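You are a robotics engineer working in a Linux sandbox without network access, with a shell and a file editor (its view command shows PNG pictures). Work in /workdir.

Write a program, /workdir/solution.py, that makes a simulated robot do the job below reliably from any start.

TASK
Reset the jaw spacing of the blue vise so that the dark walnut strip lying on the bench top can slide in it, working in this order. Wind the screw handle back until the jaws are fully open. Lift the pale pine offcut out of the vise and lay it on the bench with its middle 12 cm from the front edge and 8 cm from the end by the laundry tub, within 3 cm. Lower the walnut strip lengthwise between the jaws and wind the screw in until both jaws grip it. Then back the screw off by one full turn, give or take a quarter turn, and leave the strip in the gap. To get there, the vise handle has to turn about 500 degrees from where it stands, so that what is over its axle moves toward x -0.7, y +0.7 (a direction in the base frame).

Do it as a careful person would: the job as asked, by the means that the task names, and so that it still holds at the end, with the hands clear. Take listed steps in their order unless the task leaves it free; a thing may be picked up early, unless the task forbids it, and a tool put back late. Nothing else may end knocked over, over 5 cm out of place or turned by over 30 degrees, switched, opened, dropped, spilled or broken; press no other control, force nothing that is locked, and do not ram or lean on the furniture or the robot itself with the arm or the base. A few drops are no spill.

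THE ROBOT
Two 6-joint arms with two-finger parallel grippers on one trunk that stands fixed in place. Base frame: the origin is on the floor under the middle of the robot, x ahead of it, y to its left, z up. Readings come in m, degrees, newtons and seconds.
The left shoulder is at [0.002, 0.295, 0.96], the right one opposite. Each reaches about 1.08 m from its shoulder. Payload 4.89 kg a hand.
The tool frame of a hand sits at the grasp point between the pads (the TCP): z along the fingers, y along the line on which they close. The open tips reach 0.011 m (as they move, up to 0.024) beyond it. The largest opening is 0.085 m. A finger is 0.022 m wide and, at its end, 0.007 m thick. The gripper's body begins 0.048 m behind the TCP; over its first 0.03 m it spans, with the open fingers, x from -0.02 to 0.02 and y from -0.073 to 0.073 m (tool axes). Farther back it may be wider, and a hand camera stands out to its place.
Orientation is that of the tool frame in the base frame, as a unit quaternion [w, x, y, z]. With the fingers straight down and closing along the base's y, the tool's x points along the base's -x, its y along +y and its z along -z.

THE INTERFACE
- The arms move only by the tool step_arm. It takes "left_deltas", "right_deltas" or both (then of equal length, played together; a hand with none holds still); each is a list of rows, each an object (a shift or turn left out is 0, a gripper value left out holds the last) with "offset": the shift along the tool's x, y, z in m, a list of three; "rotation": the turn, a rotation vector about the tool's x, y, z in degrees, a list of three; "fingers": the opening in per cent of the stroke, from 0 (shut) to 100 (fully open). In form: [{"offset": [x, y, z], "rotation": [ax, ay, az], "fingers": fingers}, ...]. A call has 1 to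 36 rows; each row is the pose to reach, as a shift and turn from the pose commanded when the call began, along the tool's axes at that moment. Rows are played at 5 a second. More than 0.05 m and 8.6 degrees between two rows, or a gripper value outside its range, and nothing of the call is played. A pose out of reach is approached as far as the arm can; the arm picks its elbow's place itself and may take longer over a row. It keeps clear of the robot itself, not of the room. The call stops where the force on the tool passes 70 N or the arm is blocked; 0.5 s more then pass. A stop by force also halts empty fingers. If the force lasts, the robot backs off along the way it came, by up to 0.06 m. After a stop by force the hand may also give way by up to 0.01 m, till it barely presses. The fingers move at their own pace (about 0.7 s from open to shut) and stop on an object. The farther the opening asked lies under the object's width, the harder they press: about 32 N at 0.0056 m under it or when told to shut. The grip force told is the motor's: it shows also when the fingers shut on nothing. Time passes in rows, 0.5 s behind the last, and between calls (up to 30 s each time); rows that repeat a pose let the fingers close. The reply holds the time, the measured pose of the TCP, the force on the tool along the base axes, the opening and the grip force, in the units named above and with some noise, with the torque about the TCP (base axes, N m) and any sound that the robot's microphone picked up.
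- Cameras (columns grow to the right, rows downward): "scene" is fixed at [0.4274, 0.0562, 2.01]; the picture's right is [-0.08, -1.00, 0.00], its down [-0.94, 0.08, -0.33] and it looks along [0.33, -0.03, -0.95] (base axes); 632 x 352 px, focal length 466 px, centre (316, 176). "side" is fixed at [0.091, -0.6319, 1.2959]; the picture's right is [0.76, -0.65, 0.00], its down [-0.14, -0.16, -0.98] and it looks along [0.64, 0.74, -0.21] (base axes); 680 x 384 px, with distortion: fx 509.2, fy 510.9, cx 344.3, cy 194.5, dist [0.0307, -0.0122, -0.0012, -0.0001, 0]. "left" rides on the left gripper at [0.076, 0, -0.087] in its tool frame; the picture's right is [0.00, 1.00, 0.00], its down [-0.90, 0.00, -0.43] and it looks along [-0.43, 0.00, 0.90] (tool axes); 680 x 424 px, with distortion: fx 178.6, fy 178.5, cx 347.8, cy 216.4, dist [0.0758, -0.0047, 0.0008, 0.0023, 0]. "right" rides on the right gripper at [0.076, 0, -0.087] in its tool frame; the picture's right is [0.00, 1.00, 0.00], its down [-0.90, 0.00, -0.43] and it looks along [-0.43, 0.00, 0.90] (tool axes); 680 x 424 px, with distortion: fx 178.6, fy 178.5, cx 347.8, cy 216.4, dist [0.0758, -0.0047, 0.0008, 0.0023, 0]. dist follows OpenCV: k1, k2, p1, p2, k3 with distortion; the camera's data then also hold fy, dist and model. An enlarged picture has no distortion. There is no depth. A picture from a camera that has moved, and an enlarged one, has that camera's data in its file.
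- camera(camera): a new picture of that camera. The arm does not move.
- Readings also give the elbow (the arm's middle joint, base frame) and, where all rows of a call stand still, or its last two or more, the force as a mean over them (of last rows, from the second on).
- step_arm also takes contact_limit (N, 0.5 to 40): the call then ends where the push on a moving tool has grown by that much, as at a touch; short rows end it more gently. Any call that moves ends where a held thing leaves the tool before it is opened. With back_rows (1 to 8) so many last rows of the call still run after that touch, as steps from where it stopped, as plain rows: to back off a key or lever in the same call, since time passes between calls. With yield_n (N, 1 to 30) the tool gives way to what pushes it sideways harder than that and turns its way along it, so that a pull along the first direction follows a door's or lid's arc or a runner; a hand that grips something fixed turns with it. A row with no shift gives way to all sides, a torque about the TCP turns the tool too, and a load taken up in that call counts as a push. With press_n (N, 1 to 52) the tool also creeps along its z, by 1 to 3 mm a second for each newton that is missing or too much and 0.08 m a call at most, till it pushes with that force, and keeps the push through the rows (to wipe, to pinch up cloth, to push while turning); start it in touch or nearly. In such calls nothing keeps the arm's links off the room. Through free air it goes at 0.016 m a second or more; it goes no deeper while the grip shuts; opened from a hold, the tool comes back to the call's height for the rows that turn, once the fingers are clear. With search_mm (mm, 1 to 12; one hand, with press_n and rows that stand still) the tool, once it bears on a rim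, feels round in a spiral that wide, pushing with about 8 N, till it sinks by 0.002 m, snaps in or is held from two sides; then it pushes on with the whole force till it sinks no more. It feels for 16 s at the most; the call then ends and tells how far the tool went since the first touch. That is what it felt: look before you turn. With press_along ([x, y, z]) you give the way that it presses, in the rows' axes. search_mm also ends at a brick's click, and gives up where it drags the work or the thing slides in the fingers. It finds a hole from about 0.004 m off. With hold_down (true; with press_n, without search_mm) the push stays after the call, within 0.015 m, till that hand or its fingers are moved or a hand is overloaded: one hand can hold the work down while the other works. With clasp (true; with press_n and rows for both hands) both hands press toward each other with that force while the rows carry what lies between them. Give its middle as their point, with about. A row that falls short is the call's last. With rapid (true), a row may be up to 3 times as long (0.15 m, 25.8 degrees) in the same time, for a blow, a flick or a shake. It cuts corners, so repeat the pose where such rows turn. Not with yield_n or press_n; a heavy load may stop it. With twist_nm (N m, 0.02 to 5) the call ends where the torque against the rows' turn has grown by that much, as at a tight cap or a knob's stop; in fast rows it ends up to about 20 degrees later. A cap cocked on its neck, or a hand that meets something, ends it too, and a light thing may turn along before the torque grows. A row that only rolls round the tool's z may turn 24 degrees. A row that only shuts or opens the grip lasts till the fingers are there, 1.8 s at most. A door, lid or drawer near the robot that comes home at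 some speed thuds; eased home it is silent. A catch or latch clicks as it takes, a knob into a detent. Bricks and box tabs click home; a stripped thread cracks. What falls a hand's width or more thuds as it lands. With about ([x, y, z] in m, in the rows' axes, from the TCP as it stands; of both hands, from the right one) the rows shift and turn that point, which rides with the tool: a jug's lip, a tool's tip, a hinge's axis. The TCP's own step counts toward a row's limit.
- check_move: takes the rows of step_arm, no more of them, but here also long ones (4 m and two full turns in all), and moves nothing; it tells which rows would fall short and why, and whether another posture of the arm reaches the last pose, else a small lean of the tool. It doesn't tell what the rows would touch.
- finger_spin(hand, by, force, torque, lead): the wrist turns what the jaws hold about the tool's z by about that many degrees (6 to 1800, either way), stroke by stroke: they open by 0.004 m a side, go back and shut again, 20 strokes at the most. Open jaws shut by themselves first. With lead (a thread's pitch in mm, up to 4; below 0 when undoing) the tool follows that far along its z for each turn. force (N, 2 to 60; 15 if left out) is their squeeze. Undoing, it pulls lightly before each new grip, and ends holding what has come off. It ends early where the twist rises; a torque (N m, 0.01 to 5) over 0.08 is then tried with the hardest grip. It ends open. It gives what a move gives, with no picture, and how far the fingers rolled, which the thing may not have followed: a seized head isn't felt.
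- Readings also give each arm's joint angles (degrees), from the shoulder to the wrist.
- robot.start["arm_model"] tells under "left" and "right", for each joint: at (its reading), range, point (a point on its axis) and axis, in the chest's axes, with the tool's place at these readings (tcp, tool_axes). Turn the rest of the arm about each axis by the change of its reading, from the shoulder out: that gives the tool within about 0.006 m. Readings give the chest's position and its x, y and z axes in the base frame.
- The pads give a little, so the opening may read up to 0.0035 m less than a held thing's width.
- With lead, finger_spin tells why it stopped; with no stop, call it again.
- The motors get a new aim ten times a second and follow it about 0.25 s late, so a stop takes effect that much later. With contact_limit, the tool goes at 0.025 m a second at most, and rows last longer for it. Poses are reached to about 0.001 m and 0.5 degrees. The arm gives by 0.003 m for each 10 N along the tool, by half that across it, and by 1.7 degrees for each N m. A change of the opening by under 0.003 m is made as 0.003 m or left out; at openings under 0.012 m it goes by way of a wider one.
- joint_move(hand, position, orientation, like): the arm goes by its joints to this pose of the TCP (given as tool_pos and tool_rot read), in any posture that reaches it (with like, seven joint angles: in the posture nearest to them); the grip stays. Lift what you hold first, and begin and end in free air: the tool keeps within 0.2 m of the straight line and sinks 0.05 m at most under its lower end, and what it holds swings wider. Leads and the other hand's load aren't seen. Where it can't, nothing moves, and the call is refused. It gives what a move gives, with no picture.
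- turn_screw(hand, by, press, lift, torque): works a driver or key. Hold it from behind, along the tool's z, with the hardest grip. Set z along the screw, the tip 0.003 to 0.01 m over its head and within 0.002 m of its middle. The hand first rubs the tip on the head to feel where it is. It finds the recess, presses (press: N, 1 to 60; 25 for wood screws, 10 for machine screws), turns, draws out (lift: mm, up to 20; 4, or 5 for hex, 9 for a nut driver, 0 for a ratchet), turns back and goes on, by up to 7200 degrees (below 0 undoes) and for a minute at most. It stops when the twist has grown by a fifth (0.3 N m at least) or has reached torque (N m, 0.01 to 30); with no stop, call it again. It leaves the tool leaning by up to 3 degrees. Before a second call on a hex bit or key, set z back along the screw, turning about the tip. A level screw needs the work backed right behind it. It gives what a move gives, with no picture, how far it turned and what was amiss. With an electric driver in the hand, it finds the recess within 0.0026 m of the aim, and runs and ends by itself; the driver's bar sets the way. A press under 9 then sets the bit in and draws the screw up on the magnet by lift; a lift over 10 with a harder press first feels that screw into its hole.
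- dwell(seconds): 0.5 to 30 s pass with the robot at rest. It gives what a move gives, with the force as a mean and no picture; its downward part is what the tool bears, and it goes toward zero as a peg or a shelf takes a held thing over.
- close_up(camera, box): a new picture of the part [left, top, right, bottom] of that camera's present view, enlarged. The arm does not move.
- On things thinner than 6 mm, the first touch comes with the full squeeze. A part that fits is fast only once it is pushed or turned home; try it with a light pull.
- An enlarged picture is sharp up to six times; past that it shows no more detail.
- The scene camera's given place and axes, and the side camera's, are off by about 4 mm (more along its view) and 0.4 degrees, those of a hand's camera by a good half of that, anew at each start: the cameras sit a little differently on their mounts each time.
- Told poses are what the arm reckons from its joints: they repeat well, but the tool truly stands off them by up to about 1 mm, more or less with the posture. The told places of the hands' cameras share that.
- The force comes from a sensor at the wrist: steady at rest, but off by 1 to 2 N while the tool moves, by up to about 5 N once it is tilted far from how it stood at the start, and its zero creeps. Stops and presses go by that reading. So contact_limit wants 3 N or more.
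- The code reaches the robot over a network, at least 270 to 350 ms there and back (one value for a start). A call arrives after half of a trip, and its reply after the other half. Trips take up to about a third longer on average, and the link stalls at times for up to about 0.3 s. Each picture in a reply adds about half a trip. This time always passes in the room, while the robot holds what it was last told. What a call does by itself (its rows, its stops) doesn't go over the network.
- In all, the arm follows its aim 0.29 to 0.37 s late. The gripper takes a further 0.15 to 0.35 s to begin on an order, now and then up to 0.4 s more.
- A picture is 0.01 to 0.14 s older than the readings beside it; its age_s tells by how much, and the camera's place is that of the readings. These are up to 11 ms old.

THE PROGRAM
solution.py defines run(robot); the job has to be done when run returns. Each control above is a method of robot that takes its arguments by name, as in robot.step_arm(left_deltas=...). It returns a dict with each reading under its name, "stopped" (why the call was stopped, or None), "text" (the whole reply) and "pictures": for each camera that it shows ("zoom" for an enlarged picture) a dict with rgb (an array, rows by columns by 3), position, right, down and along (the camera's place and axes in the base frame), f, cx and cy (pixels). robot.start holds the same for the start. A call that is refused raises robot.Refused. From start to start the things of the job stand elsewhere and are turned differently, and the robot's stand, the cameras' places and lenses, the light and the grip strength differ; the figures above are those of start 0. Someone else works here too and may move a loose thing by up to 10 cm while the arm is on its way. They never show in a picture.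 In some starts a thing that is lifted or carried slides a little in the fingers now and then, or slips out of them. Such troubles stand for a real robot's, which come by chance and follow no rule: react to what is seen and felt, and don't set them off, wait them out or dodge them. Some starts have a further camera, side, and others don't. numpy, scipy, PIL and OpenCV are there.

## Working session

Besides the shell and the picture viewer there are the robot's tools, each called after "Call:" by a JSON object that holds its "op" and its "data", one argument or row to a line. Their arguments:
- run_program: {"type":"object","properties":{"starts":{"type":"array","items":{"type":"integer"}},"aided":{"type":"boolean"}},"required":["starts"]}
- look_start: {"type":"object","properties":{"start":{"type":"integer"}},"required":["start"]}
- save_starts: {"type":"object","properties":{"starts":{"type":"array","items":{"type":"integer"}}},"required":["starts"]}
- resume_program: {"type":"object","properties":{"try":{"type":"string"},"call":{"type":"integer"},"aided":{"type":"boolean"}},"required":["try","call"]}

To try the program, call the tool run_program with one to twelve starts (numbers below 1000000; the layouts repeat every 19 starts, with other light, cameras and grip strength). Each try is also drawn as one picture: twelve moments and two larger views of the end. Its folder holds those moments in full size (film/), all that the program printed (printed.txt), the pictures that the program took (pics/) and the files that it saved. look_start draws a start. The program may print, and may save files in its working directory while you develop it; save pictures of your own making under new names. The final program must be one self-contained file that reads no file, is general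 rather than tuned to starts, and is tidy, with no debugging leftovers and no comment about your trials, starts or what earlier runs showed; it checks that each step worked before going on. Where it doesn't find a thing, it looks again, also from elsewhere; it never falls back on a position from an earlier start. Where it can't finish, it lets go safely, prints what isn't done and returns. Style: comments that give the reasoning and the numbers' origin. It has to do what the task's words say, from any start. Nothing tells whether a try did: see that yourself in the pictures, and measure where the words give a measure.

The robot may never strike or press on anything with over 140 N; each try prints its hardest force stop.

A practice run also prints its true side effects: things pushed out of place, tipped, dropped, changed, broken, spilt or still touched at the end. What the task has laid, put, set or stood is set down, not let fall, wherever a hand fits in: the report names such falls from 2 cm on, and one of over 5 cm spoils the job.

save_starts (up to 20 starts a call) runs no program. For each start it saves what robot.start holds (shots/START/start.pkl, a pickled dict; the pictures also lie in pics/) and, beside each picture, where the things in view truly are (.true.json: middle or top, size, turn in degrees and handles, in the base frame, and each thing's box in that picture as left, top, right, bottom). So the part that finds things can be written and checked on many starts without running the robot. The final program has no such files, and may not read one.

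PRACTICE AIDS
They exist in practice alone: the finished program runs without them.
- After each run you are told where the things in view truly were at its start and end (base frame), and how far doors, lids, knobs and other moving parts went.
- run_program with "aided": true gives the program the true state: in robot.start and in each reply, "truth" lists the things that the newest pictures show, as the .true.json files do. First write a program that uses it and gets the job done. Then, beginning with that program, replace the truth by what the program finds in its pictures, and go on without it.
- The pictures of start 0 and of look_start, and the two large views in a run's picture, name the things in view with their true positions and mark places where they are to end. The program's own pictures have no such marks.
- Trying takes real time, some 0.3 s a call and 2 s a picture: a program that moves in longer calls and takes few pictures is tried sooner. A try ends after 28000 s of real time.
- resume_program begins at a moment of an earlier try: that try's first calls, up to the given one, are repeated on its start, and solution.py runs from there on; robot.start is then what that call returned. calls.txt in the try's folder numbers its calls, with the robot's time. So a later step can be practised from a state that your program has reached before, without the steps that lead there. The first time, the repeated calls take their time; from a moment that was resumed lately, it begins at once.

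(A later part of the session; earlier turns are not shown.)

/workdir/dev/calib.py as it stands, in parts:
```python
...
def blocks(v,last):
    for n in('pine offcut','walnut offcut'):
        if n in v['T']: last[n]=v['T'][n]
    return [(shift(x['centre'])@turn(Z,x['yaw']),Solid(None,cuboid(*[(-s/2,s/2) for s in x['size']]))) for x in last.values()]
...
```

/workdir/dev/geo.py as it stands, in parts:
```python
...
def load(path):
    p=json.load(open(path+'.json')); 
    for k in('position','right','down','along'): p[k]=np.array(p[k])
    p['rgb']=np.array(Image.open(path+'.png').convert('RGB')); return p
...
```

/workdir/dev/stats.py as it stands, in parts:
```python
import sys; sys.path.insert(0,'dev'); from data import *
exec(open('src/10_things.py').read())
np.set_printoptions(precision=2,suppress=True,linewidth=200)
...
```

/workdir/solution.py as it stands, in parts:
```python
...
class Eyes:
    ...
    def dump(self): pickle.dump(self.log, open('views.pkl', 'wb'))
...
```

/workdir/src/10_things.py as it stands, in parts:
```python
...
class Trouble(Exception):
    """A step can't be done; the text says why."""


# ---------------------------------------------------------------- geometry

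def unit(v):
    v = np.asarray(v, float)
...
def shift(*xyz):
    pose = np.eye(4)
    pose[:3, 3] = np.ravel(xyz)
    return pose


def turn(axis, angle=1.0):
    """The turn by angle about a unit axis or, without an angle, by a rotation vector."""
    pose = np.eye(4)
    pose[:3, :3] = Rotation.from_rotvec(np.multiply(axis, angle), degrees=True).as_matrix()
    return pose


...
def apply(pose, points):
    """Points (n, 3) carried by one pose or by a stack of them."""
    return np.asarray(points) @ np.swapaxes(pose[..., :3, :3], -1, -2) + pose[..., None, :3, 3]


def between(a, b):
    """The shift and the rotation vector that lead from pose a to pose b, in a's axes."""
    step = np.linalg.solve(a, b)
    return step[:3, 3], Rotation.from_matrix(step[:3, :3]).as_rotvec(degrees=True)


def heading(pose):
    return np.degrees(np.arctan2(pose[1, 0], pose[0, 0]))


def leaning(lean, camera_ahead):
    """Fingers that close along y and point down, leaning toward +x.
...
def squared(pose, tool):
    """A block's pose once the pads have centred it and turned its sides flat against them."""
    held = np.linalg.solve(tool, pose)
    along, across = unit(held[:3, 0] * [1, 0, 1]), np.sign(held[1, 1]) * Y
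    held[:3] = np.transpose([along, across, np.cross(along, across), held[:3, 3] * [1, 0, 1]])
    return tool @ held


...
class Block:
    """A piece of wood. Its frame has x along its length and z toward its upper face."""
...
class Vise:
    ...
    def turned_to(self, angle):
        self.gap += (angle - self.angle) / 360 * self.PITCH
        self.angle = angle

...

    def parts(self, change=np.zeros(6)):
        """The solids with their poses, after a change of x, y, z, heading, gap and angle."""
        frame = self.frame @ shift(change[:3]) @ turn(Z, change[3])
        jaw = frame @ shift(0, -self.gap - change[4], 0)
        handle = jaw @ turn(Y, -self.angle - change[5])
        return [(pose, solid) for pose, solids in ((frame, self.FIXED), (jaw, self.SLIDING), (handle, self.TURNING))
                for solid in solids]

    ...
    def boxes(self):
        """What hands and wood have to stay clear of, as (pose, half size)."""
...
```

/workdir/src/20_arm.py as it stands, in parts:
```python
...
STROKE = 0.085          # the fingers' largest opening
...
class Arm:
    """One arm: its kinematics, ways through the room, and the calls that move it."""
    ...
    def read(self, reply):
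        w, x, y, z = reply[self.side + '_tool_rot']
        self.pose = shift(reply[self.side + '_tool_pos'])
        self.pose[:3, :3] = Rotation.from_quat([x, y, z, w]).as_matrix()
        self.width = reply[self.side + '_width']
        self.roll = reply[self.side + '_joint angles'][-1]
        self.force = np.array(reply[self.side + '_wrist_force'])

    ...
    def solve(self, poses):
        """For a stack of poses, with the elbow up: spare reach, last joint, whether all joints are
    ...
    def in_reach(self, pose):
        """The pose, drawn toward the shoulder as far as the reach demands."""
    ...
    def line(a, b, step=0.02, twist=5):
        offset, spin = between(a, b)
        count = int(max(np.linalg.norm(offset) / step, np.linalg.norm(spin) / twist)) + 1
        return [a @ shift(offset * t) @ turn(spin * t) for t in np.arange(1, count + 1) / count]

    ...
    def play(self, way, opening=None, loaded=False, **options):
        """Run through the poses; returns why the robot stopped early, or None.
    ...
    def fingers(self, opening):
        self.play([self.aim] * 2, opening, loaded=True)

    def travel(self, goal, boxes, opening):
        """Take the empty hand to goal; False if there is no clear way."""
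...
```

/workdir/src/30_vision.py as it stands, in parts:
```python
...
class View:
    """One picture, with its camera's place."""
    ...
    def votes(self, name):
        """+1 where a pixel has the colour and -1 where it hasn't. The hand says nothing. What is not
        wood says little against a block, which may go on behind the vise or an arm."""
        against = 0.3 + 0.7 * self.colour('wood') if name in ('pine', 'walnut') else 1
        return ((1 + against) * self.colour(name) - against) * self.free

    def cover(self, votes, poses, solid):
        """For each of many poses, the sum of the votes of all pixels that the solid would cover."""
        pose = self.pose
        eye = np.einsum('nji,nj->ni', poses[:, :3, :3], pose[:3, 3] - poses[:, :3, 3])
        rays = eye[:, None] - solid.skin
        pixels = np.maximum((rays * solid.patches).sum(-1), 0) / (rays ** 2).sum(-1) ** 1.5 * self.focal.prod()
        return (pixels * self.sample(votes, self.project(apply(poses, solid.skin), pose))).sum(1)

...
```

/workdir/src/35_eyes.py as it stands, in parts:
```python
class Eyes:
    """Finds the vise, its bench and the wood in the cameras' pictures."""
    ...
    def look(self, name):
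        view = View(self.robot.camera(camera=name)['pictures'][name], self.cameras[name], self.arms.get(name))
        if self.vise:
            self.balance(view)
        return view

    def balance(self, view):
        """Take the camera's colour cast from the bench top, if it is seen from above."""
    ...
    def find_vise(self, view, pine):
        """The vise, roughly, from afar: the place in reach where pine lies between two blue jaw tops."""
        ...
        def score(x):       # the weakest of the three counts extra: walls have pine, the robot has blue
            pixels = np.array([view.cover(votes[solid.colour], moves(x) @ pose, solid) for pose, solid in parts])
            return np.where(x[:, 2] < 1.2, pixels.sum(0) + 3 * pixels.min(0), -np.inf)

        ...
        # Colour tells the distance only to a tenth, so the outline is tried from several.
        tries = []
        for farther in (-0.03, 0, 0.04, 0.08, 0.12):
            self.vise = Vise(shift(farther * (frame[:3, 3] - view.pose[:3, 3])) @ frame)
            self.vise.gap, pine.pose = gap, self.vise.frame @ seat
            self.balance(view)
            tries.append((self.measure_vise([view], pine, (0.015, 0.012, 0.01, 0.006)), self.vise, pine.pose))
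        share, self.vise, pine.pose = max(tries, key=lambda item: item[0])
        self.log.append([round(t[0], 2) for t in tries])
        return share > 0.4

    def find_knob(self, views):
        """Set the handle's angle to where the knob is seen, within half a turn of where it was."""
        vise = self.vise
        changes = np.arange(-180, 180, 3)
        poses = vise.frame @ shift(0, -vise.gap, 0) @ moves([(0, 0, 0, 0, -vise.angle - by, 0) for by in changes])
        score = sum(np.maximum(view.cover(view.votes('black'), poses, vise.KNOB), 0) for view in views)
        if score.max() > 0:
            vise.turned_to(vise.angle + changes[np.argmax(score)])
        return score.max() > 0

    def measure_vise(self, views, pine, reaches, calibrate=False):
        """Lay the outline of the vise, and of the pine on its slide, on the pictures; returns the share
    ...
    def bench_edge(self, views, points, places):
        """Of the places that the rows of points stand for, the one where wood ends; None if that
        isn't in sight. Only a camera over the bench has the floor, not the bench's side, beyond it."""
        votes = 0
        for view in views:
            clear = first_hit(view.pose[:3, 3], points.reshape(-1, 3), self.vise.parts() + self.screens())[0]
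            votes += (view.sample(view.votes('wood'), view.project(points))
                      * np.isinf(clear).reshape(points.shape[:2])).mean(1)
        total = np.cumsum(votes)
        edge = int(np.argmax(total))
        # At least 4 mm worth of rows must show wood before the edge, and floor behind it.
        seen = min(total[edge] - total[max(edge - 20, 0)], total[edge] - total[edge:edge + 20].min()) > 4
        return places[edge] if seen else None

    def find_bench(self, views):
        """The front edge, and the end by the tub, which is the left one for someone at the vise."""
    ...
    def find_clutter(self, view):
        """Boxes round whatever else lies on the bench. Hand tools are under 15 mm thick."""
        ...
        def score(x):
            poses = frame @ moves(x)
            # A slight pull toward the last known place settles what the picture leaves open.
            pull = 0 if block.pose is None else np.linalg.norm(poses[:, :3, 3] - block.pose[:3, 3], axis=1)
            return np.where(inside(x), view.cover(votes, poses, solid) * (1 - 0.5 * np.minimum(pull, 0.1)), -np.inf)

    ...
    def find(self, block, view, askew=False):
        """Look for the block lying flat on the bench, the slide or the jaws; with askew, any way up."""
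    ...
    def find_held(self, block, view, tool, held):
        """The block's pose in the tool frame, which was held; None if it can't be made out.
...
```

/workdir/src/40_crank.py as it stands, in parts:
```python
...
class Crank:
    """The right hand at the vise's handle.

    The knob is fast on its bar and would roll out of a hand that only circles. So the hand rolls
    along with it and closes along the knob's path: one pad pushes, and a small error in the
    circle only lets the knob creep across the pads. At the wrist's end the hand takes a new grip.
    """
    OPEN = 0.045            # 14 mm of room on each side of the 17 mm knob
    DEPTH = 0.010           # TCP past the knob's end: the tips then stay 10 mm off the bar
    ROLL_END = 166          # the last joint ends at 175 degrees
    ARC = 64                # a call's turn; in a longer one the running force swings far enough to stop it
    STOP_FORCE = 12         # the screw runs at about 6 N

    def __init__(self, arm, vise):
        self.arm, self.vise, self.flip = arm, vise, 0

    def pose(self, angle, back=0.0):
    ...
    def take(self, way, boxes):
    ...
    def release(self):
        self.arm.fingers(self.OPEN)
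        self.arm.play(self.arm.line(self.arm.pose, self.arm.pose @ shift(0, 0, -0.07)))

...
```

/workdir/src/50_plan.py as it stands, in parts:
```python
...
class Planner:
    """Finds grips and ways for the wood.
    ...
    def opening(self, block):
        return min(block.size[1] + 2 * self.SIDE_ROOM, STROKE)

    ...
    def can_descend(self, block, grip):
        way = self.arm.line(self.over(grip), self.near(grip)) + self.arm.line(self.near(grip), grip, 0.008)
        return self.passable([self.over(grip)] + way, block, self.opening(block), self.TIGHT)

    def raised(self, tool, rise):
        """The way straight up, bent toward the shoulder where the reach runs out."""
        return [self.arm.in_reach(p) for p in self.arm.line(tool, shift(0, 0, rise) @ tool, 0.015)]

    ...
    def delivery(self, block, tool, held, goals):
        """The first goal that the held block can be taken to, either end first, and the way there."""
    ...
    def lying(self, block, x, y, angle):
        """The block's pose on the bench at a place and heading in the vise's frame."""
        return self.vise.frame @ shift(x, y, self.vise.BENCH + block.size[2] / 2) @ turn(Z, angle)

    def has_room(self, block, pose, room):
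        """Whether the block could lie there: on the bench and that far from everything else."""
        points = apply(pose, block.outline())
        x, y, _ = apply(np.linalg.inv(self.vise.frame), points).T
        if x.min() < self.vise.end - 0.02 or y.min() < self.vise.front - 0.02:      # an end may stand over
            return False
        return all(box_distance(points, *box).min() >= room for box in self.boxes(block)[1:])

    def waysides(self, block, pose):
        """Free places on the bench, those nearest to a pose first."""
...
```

```bash
cd /workdir; cat > src/60_job.py <<'E'


# ---------------------------------------------------------------- the job

class Job:
    """The task's steps. Each one ends with a check, and raises Trouble if that can't be met."""

    # Tool poses, in the vise's frame, from which the hand cameras look.
    LOOKOUTS = [shift(-0.16, 0.08, 0.22) @ leaning(22, True),                   # the bench by the tub
                shift(-0.16, 0.02, 0.2) @ turn(Z, 70) @ leaning(20, False)]
    TOPS = [shift(-0.08, -0.024, 0.17) @ leaning(30, True),                     # down the gap
            shift(-0.05, -0.024, 0.17) @ leaning(35, False)]
    FRONTS = [shift(x, -0.29, z) @ turn(X, -90) @ turn(Z, roll)                 # the handle
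              for x, z, roll in ((0.03, 0.05, 0), (-0.03, 0.05, 180), (0, 0.03, 90))]

    def __init__(self, robot):
        self.left, self.right = Arm(robot, 'left'), Arm(robot, 'right')
        self.home = {arm: arm.pose for arm in (self.left, self.right)}
        self.pine = Block('pine offcut', 'pine', (0.22, 0.038, 0.06))
        self.walnut = Block('walnut strip', 'walnut', (0.2, 0.038, 0.038))
        self.blocks = [self.pine, self.walnut]
        self.eyes = Eyes(robot, self.home, self.blocks)
        self.vise = self.crank = self.wary = self.bold = self.plan = None
        self.load = self.held = None    # the block in the left hand, and its pose in the tool frame
        self.open_gap = None            # about where the jaws' travel ends
        self.clamped_at = None          # the handle's angle when the jaws gripped the strip

    # -- looking

    def go(self, arm, pose):
        """Take an empty hand to a pose in the vise's frame; False if there is no clear way."""
        return arm.travel(arm.in_reach(self.vise.frame @ pose), self.plan.boxes(), STROKE)

    def views(self, arm, poses):
        return [self.eyes.look(arm.side) for pose in poses if self.go(arm, pose)]

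    def first_sight(self):
        """A picture in which the vise is found: the fixed camera's, or else a hand's that is tipped
        up to look ahead. That turns the hand in place, the only move known to be clear so far."""
        for arm in (None, None, self.left, self.right):
            if arm:
                arm.play(arm.line(arm.pose, arm.pose @ turn(Y, -35)))
            view = self.eyes.look(arm.side if arm else 'scene')
            if self.eyes.find_vise(view, self.pine):
                return view
        raise Trouble('the blue vise with the pine offcut in it is nowhere to be seen')

    def survey(self):
        eyes, far = self.eyes, self.first_sight()
        self.vise = vise = eyes.vise
        self.crank = Crank(self.right, vise)
        self.wary, self.bold, self.plan = (Planner(self.left, vise, self.blocks, margin)
                                           for margin in (0.003, 0.0, -0.002))
        above = []
        for _ in range(2):
            # The first place may be 2 cm off, so the closest view waits for a better one.
            above = self.views(self.left, self.LOOKOUTS[::-1] + self.TOPS[:1])
            eyes.measure_vise([far] + above, self.pine, (0.025, 0.015, 0.01, 0.006))
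            close = above + self.views(self.right, self.FRONTS) + self.views(self.left, self.TOPS[1:])
            for reaches in ((0.01, 0.006, 0.004), (0.006, 0.004, 0.003, 0.003)):
                knob = eyes.find_knob(close)
                share = eyes.measure_vise([far] + close, self.pine, reaches, calibrate=True)
            # A right fit finds about 0.7 of the outline; the rest is lost in shade and gloss.
            if knob and share > 0.45 and eyes.find_bench(above):
                break
        else:
            raise Trouble('the vise and the edges of its bench can not be measured')
        if not eyes.find(self.walnut, far):
            self.locate(self.walnut)
        eyes.find_clutter(far)
        self.open_gap = vise.gap + 500 / 360 * vise.PITCH       # the task's figure

    def locate(self, block):
        """Find a block anew, wherever it has been moved or has fallen to, and the other one with it."""
        views = []
        for pose in self.LOOKOUTS + self.TOPS[:1] + [None]:
            if pose is not None:
                views += self.views(self.left, [pose])
            elif self.left.travel(self.home[self.left], self.plan.boxes(), STROKE):
                views.append(self.eyes.look('scene'))
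            if views and [self.eyes.find(each, views[-1]) for each in self.blocks][self.blocks.index(block)]:
                return
        if not any(self.eyes.find(block, view, askew=True) for view in views):
            raise Trouble(f'the {block.name} is nowhere to be seen')

    def glance(self, block):
        """Look from where the hand is whether the block still lies as it did. Returns the small
        shift that it is now seen to have, or None if it has been moved."""
        before = block.pose
        if not self.eyes.find(block, self.eyes.look('left'), askew=before[2, 2] < 0.999):
            return None
        offset, spin = between(before, block.pose)
        small = np.linalg.norm(offset) < 0.012 and np.linalg.norm(spin) < 5
        return block.pose @ np.linalg.inv(before) if small else None

    # -- the screw

    def sight_knob(self):
        if not any(self.eyes.find_knob(self.views(self.right, self.FRONTS)) for _ in range(2)):
            raise Trouble("the handle's knob is nowhere to be seen")

    def wind(self, goal):
        """Take the knob, turn it to the angle goal and let go; returns whether it was blocked before."""
        for _ in range(5):
            outcome = 'lost'
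            if self.crank.take(np.sign(goal - self.vise.angle), self.plan.boxes()):
                outcome = self.crank.wind(goal)
            self.crank.release()
            if outcome != 'lost':
                return outcome == 'blocked'
            self.sight_knob()
        raise Trouble('the right hand does not keep hold of the handle')

    def wind_to_stop(self, first, last):
        """Wind toward a stop that should lie between two gaps; False if there is none. A stop that
        comes sooner counts only if a new grip finds it too."""
        vise = self.vise
        for _ in range(2):
            if not self.wind(vise.angle + (last - vise.gap) / vise.PITCH * 360):
                return False
            if (vise.gap - first) * (last - first) >= 0:
                break
        return True

    def open_vise(self):
        stopped = self.wind_to_stop(self.open_gap - 0.002, self.open_gap + 0.012)
        if not stopped or self.vise.gap < self.walnut.size[1] + 0.006:
            raise Trouble('the jaws do not open to a stop that leaves room for the strip')
        self.go(self.right, self.FRONTS[-1])        # out of the left hand's way

    def clamp(self):
        """The jaws grip the strip when the screw stops at its width; the gap is known to 1.5 mm."""
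        width = self.walnut.size[1]
        for again in (False, True):
            if again:
                self.open_vise()
                self.seat_walnut()
            if self.wind_to_stop(width + 0.003, width - 0.004) and self.vise.gap < width + 0.003:
                self.clamped_at = self.vise.angle
                return
        raise Trouble('the jaws do not close on the strip')

    def back_off(self):
        goal = self.clamped_at + 360
        for _ in range(3):
            self.wind(goal)
            self.sight_knob()
            if abs(self.vise.angle - goal) < 45:    # half of what the task allows
                return
        raise Trouble('the handle does not come to stand one turn back')

    # -- the wood

    def holding(self, block):
        return abs(self.left.width - block.size[1]) < 0.006

    def arrive(self, block, tool, opening):
        """Bring the hand over a tool pose on the block, and glance at it."""
        if not self.left.travel(self.plan.over(tool), self.plan.boxes(), opening):
            return None
        return self.glance(block)

    def pick(self, block, grip):
        """Grip the block, with a last look from just above it; False if it isn't in the hand then."""
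        arm, plan, vise = self.left, self.plan, self.vise
        change = self.arrive(block, grip, plan.opening(block))
        if change is None or not plan.can_descend(block, change @ grip):
            return False
        grip = change @ grip
        arm.play(arm.line(arm.pose, plan.near(grip)))
        change = self.glance(block)
        if change is not None:
            grip = change @ grip
            if vise.seats(block):       # the pads draw it to the middle, so that it comes out without scraping
                grip = vise.frame @ shift(0, -vise.gap / 2 - vise.local(block.pose)[1, 3], 0) @ vise.local(grip)
            arm.play(arm.line(arm.pose, grip, 0.005), contact_limit=4)
            if np.linalg.norm(between(arm.pose, grip)[0]) < 0.006:
                arm.fingers(0)
                if self.holding(block):
                    block.pose = squared(block.pose, arm.pose)
                    self.load, self.held = block, np.linalg.solve(arm.pose, block.pose)
                    return True
        self.withdraw(block)
        return False

    def withdraw(self, block):
        arm = self.left
        arm.fingers(self.plan.opening(block))
        self.load = None
        near, over = self.plan.near(arm.pose), self.plan.over(arm.pose)
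        arm.play(arm.line(arm.pose, near, 0.012) + arm.line(near, over))

    def move_load(self, way, **options):
        """Move the held block, then feel and look how it sits. Returns whether it has slid by more
        than a picture's own scatter, and raises Dropped if it has left the pads."""
        arm, block = self.left, self.load
        stop = arm.play(way, **options)
        seen = self.eyes.find_held(block, self.eyes.look('left'), arm.pose, self.held)
        if stop or seen is None:
            arm.fingers(0)      # time for empty fingers to shut
        if not self.holding(block):
            raise Dropped
        offset, spin = between(self.held, self.held if seen is None else seen)
        slid = np.linalg.norm(offset) > 0.006 or np.linalg.norm(spin) > 2.5
        if slid:
            self.held = seen
        block.pose = arm.pose @ self.held
        return slid

    def carry(self, goals):
        """Take the held block over the first goal that it can get to, or else over a wayside.
        Returns that place, or None if there is no way to any."""
        arm, plan, block = self.left, self.plan, self.load
        for lifted in (False, True, True, True, True):
            places = itertools.chain(goals, itertools.islice(plan.waysides(block, block.pose), 60))
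            found = plan.delivery(block, arm.pose, self.held, places)
            if found is None:
                return None
            goal, (up, across) = found
            way = up + across * lifted      # the first lift alone shows how the grip bears the weight
            if not self.move_load(way + way[-1:]) and lifted and np.linalg.norm(between(arm.pose, way[-1])[0]) < 0.004:
                break
        return goal

    def lower(self, goal):
        """Lower the held block by touch; False if it meets something before it is at its goal."""
        arm = self.left
        for _ in range(3):      # aimed 8 mm too low, so that it is the touch that ends the move
            end = shift(0, 0, -0.008) @ goal @ np.linalg.inv(self.held)
            if not self.move_load(arm.line(arm.pose, end, 0.005), contact_limit=4):
                break
        return (self.load.pose - goal)[2, 3] < 0.008

    def let_go(self):
        """Lower the held block straight onto whatever is under it, and leave it there."""
        arm = self.left
        height = self.vise.local(self.load.pose)[2, 3] - self.vise.BENCH
        arm.play(arm.line(arm.pose, shift(0, 0, -height) @ arm.pose, 0.005), contact_limit=4)
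        self.withdraw(self.load)

    def put(self, goals):
        """Set the held block down, at one of the goals if it can be; False if it fell instead."""
        block = self.load
        try:
            for _ in range(4):
                goal = self.carry(goals)
                if goal is None:
                    break
                if self.lower(goal):
                    self.withdraw(block)
                    return True
                # Something is in the way there, so only goals that lie to its side are left.
                goals = [other for other in goals
                         if np.abs(apply(np.linalg.solve(goal, other), [-0.1 * X, 0.1 * X])[:, 1]).max() > 0.002]
        except Dropped:
            block.pose = None
            self.withdraw(block)
            return False
        self.let_go()
        return True

    def draw_in(self, block, way):
        arm = self.left
        change = self.arrive(block, way[0], 0)
        if change is None:
            return
        way = [arm.in_reach(change @ pose) for pose in way]
        arm.play(arm.line(arm.pose, shift(0, 0, 0.015) @ way[0]))
        if arm.play(arm.line(arm.pose, shift(0, 0, -0.008) @ way[0], 0.003), contact_limit=3):
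            level = shift(0, 0, arm.pose[2, 3] - way[0][2, 3])
            # 6 N is three times the strip's weight: it sticks to the pads and slides on the bench.
            arm.play([arm.pose] * 3 + [level @ pose for pose in way], press_n=6, press_along=(-arm.pose[2, :3]).tolist())
        arm.play(self.plan.raised(arm.pose, 0.07))

    def bring(self, block, places, arrived):
        """Get a block to its goal, by as many grips as that takes. places() gives the goals and some
        spare ones. A block that fell is taken up again even if it happens to lie right."""
        fell = False
        for _ in range(12):
            self.locate(block)
            if arrived() and not fell:
                return
            goals, spares = places()
            ways = itertools.product(filter(None, (goals, spares)),
                                     (Planner.transfer, Planner.relay, Planner.swing), (self.wary, self.bold))
            for wanted, method, planner in ways:
                found = method(planner, block, block.pose, wanted)
                if found:
                    break
            else:
                if arrived():
                    return
                raise Trouble(f'the hand finds no way to take the {block.name} to its place')
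            if method is Planner.swing:
                self.draw_in(block, found)
            elif self.pick(block, found[0]):
                fell = not self.put([found[1]] + (goals + spares) * (method is Planner.transfer))
        raise Trouble(f'the {block.name} does not get to its place')

    def lay_pine(self):
        vise, pine, plan = self.vise, self.pine, self.plan
        x, y = vise.end + 0.08, vise.front + 0.12       # the task's place

        def places():
            # At 120 degrees it clears the vise's foot and the bench's edges, and leaves the most room
            # for the hand at the strip. Another heading, or 12 mm aside, will do if that is taken.
            poses = [plan.lying(pine, x + dx, y + dy, angle)
                     for dx, dy in ((0, 0), (0, -0.012), (-0.012, 0), (0.012, 0))
                     for angle in (120, 130, 110, 140, 100, 150, 90, 75, 60)]
            free = [pose for pose in poses if plan.has_room(pine, pose, 0.004)]
            return free[:1], free[1:12]

        def arrived():      # 2 of the task's 3 cm; the rest is left to the error of measuring
            return np.linalg.norm((pine.pose - plan.lying(pine, x, y, 0))[:3, 3]) < 0.02

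        self.bring(pine, places, arrived)

    def seat_walnut(self):
        vise, walnut = self.vise, self.walnut

        def places():
            # Its middle may be 12 mm off the slide's, which leaves the fingers more room beside the jaws.
            poses = [vise.frame @ shift(dx, dy - vise.gap / 2, vise.FLOOR + walnut.size[2] / 2)
                     for dy in (0, 0.003, -0.003) for dx in (0, -0.004, -0.008, -0.012)]
            return poses[:4], poses[4:]

        self.bring(walnut, places, lambda: vise.seats(walnut))

    def review(self):
        """Someone may have moved the wood in the meantime."""
        self.lay_pine()
        self.locate(self.walnut)
        if not self.vise.seats(self.walnut):
            raise Trouble('the strip no longer lies in the gap')

    def stand_down(self):
        """Let go of whatever is still held, and take both hands well clear."""
        if self.vise is None:
            return
        if self.load:
            self.let_go()
        if self.right.width < Crank.OPEN - 0.01:
            self.crank.release()
        for arm, pose in self.home.items():
            arm.travel(pose, self.plan.boxes(), STROKE)


def run(robot):
    job = Job(robot)
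    steps = [('find the vise and the wood', job.survey),
             ('open the jaws fully', job.open_vise),
             ('lay the pine offcut on the bench', job.lay_pine),
             ('lower the walnut strip between the jaws', job.seat_walnut),
             ('grip the strip with the jaws', job.clamp),
             ('back the screw off by one turn', job.back_off),
             ('see that all is still in place', job.review)]
    try:
        while steps:
            steps[0][1]()
            del steps[0]
    except (Trouble, robot.Refused) as trouble:
        print(f'Stopped: {trouble}. Not done: ' + '; '.join(name for name, _ in steps) + '.')
    try:
        job.stand_down()
    except (Trouble, robot.Refused) as trouble:
        print(f'Not done: taking the hands clear ({trouble}).')
E
python - <<'E'
s=open('src/10_things.py').read()
s=s.replace('''    """A step can't be done; the text says why."""
''','''    """A step can't be done; the text says why."""


class Dropped(Exception):
    """The wood has slipped out of the hand."""
''')
s=s.replace('''    def parts(self, change=np.zeros(6)):''','''    def seats(self, block):
        """Whether the block lies level between the jaws, with its middle well over the slide."""
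        local = self.local(block.pose)
        x, y, z = local[:3, 3]
        return (abs(x) < self.SLIDE - 0.004 and -self.gap < y < 0 and abs(local[0, 0]) > 0.99
                and abs(z - self.FLOOR - block.size[2] / 2) < 0.006)

    def parts(self, change=np.zeros(6)):''')
open('src/10_things.py','w').write(s)
s=open('src/35_eyes.py').read()
s=s.replace('''        self.log.append([round(t[0], 2) for t in tries])
        return share > 0.4
''','''        self.log.append([round(t[0], 2) for t in tries])
        if share < 0.45:        # a right fit finds 0.6 or more
            self.vise, pine.pose, view.camera.cast = None, None, 0.0
        return self.vise is not None
''')
s=s.replace('''        score = sum(np.maximum(view.cover(view.votes('black'), poses, vise.KNOB), 0) for view in views)
        if score.max() > 0:
            vise.turned_to(vise.angle + changes[np.argmax(score)])
        return score.max() > 0
''','''        score = sum(np.maximum(view.cover(view.votes('black'), poses, vise.KNOB), 0) for view in views)
        if np.max(score) > 0:
            vise.turned_to(vise.angle + changes[np.argmax(score)])
        return np.max(score) > 0
''')
s=s.replace('''        votes = 0
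        for view in views:''','''        votes = np.zeros(len(places))
        for view in views:''')
open('src/35_eyes.py','w').write(s)
s=open('src/40_crank.py').read()
s=s.replace("the tips then stay 10 mm off the bar","the tips then stay 15 mm off the bar")
open('src/40_crank.py','w').write(s)
E
cat > dev/trace.py <<'E'


# ================= development tracing
import pickle, json, time, traceback
np.set_printoptions(precision=4, suppress=True, linewidth=200)
LOG = []; STATE = dict(tag='start', T={}, job=None)
def _err(a, b):
    o, r = between(a, b); return '[%5.1f %5.1f %5.1f] [%5.1f %5.1f %5.1f]' % (*(o * 1e3), *r)
def _where(block, pose):
    job = STATE['job']; v = job.eyes.vise
    l = v.local(pose); s = '(%.3f %.3f %.3f h%.1f p%.1f)' % (*l[:3, 3], heading(l), -np.degrees(np.arcsin(l[2, 0])))
    x = STATE['T'].get(block.colour + ' offcut')
    if x:
        t = shift(x['centre']) @ turn(Z, x['yaw'])
        if t[:3, 0] @ pose[:3, 0] < 0: t = t @ turn(Z, 180)
        s += ' ERR ' + _err(t, pose) + ' tilt %s' % x['tilt']
    return s
def _wrap(cls, name, after=None, before=None):
    f = getattr(cls, name)
    def g(self, *a, **k):
        if before: before(self, a, k)
        t = time.process_time(); r = f(self, *a, **k)
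        if after: after(self, a, k, r, time.process_time() - t)
        return r
    setattr(cls, name, g)
def _look(self, name):
    r = self.robot.camera(camera=name); p = r['pictures'][name]; arms = [self.arms['left'], self.arms['right']]
    STATE['T'] = {x['name']: x for x in r.get('truth', [])}
    LOG.append(dict(camera=name, tag=STATE['tag'], pic={k: v for k, v in p.items() if k != 'rgb'}, sum=int(p['rgb'].astype(np.int64).sum()),
                    truth=r.get('truth', []), poses=[a.pose for a in arms], widths=[a.width for a in arms], state=pickle.dumps(_state())))
    view = View(p, self.cameras[name], self.arms.get(name))
    if self.vise: self.balance(view)
    return view
def _state():
    job = STATE['job']; v = job.eyes.vise
    return dict(vise=v and dict(v.__dict__), cams={k: (c.mount, c.cast) for k, c in job.eyes.cameras.items()}, blocks=[(b.pose, b.size) for b in job.blocks], held=job.held)
Eyes.look = _look
def _flush(e):
    s = json.dumps(e.log); e.log.clear(); return s
_wrap(Job, '__init__', lambda s, a, k, r, t: STATE.update(job=s))
for n in ('survey', 'open_vise', 'lay_pine', 'seat_walnut', 'clamp', 'back_off', 'review', 'stand_down'):
    _wrap(Job, n, before=lambda s, a, k, n=n: (STATE.update(tag=n), print('==', n)))
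_wrap(Eyes, 'find_vise', lambda s, a, k, r, t: print(' find_vise', r, _flush(s), '%.1fs' % t))
def _uv(v):
    l = turn(Z, 45) @ v.frame; return 'uvz %.4f %.4f %.4f h %.2f gap %.1f ang %.1f' % (*l[:3, 3], heading(l), v.gap * 1e3, v.angle)
_wrap(Eyes, 'measure_vise', lambda s, a, k, r, t: len(a[0]) > 1 and print(' measure', len(a[0]), '%.2f' % r, _uv(s.vise), [(c.mount[:3] * 1e3).round(1).tolist() for c in s.cameras.values()], '%.1fs' % t))
_wrap(Eyes, 'find_knob', lambda s, a, k, r, t: print(' knob', r, '%.1f' % s.vise.angle))
_wrap(Eyes, 'find_bench', lambda s, a, k, r, t: print(' bench', r, '%.3f %.3f' % (s.vise.front, s.vise.end), [round(c.cast, 3) for c in s.cameras.values()]))
_wrap(Eyes, 'find_clutter', lambda s, a, k, r, t: print(' clutter', len(s.vise.clutter)))
_wrap(Eyes, 'find', lambda s, a, k, r, t: print('   [%d] find' % (len(LOG) - 1), a[0].colour, r and _where(a[0], a[0].pose), _flush(s), '%.1fs' % t))
_wrap(Eyes, 'find_held', lambda s, a, k, r, t: print('   [%d] held' % (len(LOG) - 1), a[0].colour, r is not None and (_err(a[3], r), _where(a[0], a[2] @ r)), _flush(s)))
for n in ('transfer', 'relay', 'swing'):
    pass
_wrap(Job, 'pick', lambda s, a, k, r, t: print(' pick', a[0].colour, r, 'width %.4f' % s.left.width, 'grip', _err(a[0].pose, a[1])))
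_wrap(Job, 'carry', lambda s, a, k, r, t: print(' carry', r is not None and _where(Block('', '', (0, 0, 0)), r), '%.1fs' % t))
_wrap(Job, 'lower', lambda s, a, k, r, t: print(' lower', r, _err(a[0], s.load.pose)))
_wrap(Job, 'put', lambda s, a, k, r, t: print(' put', r))
_wrap(Job, 'draw_in', lambda s, a, k, r, t: print(' draw_in'))
_wrap(Job, 'let_go', lambda s, a, k, r, t: print(' let_go'))
_wrap(Crank, 'take', lambda s, a, k, r, t: print(' take', r, 'width %.4f' % s.arm.width, 'force', s.arm.force))
_wrap(Crank, 'wind', lambda s, a, k, r, t: print(' wind', r, _uv(s.vise)))
_wrap(Crank, 'blocked', lambda s, a, k, r, t: print('   blocked?', r, '%.1f' % s.vise.angle))
_wrap(Arm, 'play', lambda s, a, k, r, t: r and print('   stop', s.side, r))
_wrap(Arm, 'travel', lambda s, a, k, r, t: r or print('   NO WAY', s.side))
_run = run
def run(robot):
    try: _run(robot)
    except Exception: traceback.print_exc(); print(traceback.format_exc())
    finally: pickle.dump(LOG, open('views.pkl', 'wb'))
E
cat > build.sh <<'E'
#!/bin/sh
# build.sh dev -> with tracing;  build.sh -> the clean program
cd /workdir
cat src/10_things.py src/20_arm.py src/30_vision.py src/35_eyes.py src/40_crank.py src/50_plan.py src/60_job.py > /tmp/all.py
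if [ "$1" = dev ]; then cat /tmp/all.py dev/trace.py $2 > solution.py; else grep -v 'self\.log' /tmp/all.py > solution.py; fi
python -c "import ast;ast.parse(open('solution.py').read())" && wc -l solution.py
E
chmod +x build.sh; ./build.sh dev; python -c "exec(open('solution.py').read())"
```

```text
1650 solution.py
```

Call:
{"op": "run_program", "data": {
  "starts": [0],
  "aided": true
}}

```text
start 0: the program ran to its end; ended at 141 s after 52 calls; force stops 0; side effects: none; picture: runs/018_start0/film.png
truly, at the start (base frame, m): vise handle middle [0.813, -0.161, 0.96], turned to 499.8 degrees (shut 0.0, open 2820.0); pine offcut middle [0.887, -0.103, 1.03], turned 135.0 degrees; walnut offcut middle [1.059, 0.195, 0.919], turned -121.0 degrees
truly, at the end (base frame, m): vise handle middle [0.826, -0.186, 0.97], turned to -0.0 degrees (shut 0.0, open 2820.0); pine offcut middle [0.881, -0.109, 1.03], turned 135.0 degrees; walnut offcut middle [1.059, 0.195, 0.919], turned -121.0 degrees; vise jaw middle [0.888, -0.102, 0.988], slid to -0.0 (shut 0.0, open 0.047); second caliper slider middle [1.092, -0.093, 0.904], slid to -0.0 (shut 0.0, open 0.13); vernier caliper middle [1.125, -0.148, 0.904], turned -45.0 degrees
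truly, parts that move: vise handle turns from 0 (shut) to 2820 (open) degrees: 499.8 at the start, -0 to 499.8 on the way, -0 at the end; vise jaw slides from 0 (shut) to 47 (open) mm: 8.3 at the start, -0 to 8.3 on the way, -0 at the end; second caliper slider slides from 0 (shut) to 130 (open) mm: -0 at the start, -0 to -0 on the way, -0 at the end; air filter fan turns from 0 (shut) to 360 (open) degrees: -0 at the start, -0 to -0 on the way, -0 at the end; third adjustable wrench jaw slides from 0 (shut) to 27 (open) mm: 0 at the start, 0 to 0 on the way, 0 at the end
^^^^^^^
  File "solution.py", line 1603, in g
    t = time.process_time(); r = f(self, *a, **k)
                                 ~^^^^^^^^^^^^^^^
  File "solution.py", line 1381, in pick
    change = self.arrive(block, grip, plan.opening(block))
  File "solution.py", line 1376, in arrive
    return self.glance(block)
           ~~~~~~~~~~~^^^^^^^
  File "solution.py", line 1305, in glance
    if not self.eyes.find(block, self.eyes.look('left'), askew=before[2, 2] < 0.999):
           ~~~~~~~~~~~~~~^^^^^^^^^^^^^^^^^^^^^^^^^^^^^^^^^^^^^^^^^^^^^^^^^^^^^^^^^^^
  File "solution.py", line 1603, in g
    t = time.process_time(); r = f(self, *a, **k)
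                                 ~^^^^^^^^^^^^^^^
  File "solution.py", line 861, in find
    guesses += [(0, 0.03, (vise.end, vise.front - 0.08), (0.5, 0.5), 1)] * askew
               ~~~~~~~~~~~~~~~~~~~~~~~~~~~~~~~~~~~~~~~~~~~~~~~~~~~~~~~~~~^~~~~~~
TypeError: can't multiply sequence by non-int of type 'numpy.bool'
Traceback (most recent call last):
  File "solution.py", line 1648, in run
    try: _run(robot)
         ~~~~^^^^^^^
  File "solution.py", line 1574, in run
    steps[0][1]()
    ~~~~~~~~~~~^^
  File "solution.py", line 1603, in g
    t = time.process_time(); r = f(self, *a, **k)
                                 ~^^^^^^^^^^^^^^^
  File "solution.py", line 1531, in lay_pine
    self.bring(pine, places, arrived)
    ~~~~~~~~~~^^^^^^^^^^^^^^^^^^^^^^^
  File "solution.py", line 1511, in bring
    elif self.pick(block, found[0]):
         ~~~~~~~~~^^^^^^^^^^^^^^^^^
  File "solution.py", line 1603, in g
    t = time.process_time(); r = f(self, *a, **k)
                                 ~^^^^^^^^^^^^^^^
  File "solution.py", line 1381, in pick
    change = self.arrive(block, grip, plan.opening(block))
  File "solution.py", line 1376, in arrive
    return self.glance(block)
           ~~~~~~~~~~~^^^^^^^
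  File "solution.py", line 1305, in glance
    if not self.eyes.find(block, self.eyes.look('left'), askew=before[2, 2] < 0.999):
           ~~~~~~~~~~~~~~^^^^^^^^^^^^^^^^^^^^^^^^^^^^^^^^^^^^^^^^^^^^^^^^^^^^^^^^^^^
  File "solution.py", line 1603, in g
    t = time.process_time(); r = f(self, *a, **k)
                                 ~^^^^^^^^^^^^^^^
  File "solution.py", line 861, in find
    guesses += [(0, 0.03, (vise.end, vise.front - 0.08), (0.5, 0.5), 1)] * askew
               ~~~~~~~~~~~~~~~~~~~~~~~~~~~~~~~~~~~~~~~~~~~~~~~~~~~~~~~~~~^~~~~~~
TypeError: can't multiply sequence by non-int of type 'numpy.bool'
```

```bash
cd /workdir; head -30 runs/018_start0/printed.txt | cut -c1-220; python - <<'E'
s=open('src/35_eyes.py').read()
s=s.replace('''        guesses += [(0, 0.03, (vise.end, vise.front - 0.08), (0.5, 0.5), 1)] * askew
''','''        if askew:
            guesses.append((0, 0.03, (vise.end, vise.front - 0.08), (0.5, 0.5), 1))
''')
open('src/35_eyes.py','w').write(s)
E
./build.sh dev
```

```text
== survey
 find_vise True [[0.71, 0.72, 0.74, 0.73, 0.73]] 2.2s
 measure 4 0.48 uvz 0.6993 0.5700 0.9716 h -0.90 gap 37.6 ang 0.3 [[0.0, 0.0, 0.0], [0.0, 0.0, 0.0], [0.0, 0.0, 0.0]] 0.4s
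 knob True -134.7
 measure 8 0.78 uvz 0.6999 0.5740 0.9692 h 0.15 gap 40.5 ang -139.8 [[-1.4, 0.2, -1.6], [-3.2, 2.2, -3.5], [0.1, 0.5, -5.4]] 0.7s
 knob True -142.8
 measure 8 0.78 uvz 0.6999 0.5740 0.9692 h 0.18 gap 40.6 ang -140.0 [[-1.4, 0.1, -1.1], [-3.2, 2.2, -3.4], [0.1, 0.4, -5.0]] 0.9s
 bench True -0.052 -0.249 [0.012, -0.028, 0.0]
   [7] find walnut (-0.088 0.314 -0.051 h-76.5 p-0.0) ERR [ -1.3   0.6  -0.8] [  0.0  -0.0  -0.3] tilt 0 [[0, -0.051, 0.89]] 0.7s
 clutter 3
== open_vise
 take True width 0.0168 force [-0.3 -0.2  1.7]
   stop right stopped in row 8 (right hand): the force on the tool changed by as much as was asked; the commanded pose now lies on the row's line, as far along as the tool got
   blocked? True 361.0
 wind blocked uvz 0.6999 0.5740 0.9692 h 0.18 gap 48.9 ang 361.0
== lay_pine
   [8] find pine (-0.000 -0.028 0.060 h-0.4 p0.0) ERR [ -0.5   0.5  -0.8] [ -0.0   0.0  -0.2] tilt 0 [[0, 0.06, 0.9]] 0.7s
   [8] find walnut (-0.088 0.315 -0.051 h-76.4 p-0.0) ERR [ -1.9   0.6  -0.8] [  0.0  -0.0  -0.3] tilt 0 [[0, -0.051, 0.92]] 0.6s
Traceback (most recent call last):
  File "solution.py", line 1648, in run
    try: _run(robot)
         ~~~~^^^^^^^
  File "solution.py", line 1574, in run
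    steps[0][1]()
    ~~~~~~~~~~~^^
  File "solution.py", line 1603, in g
    t = time.process_time(); r = f(self, *a, **k)
                                 ~^^^^^^^^^^^^^^^
  File "solution.py", line 1531, in lay_pine
    self.bring(pine, places, arrived)
1651 solution.py
```

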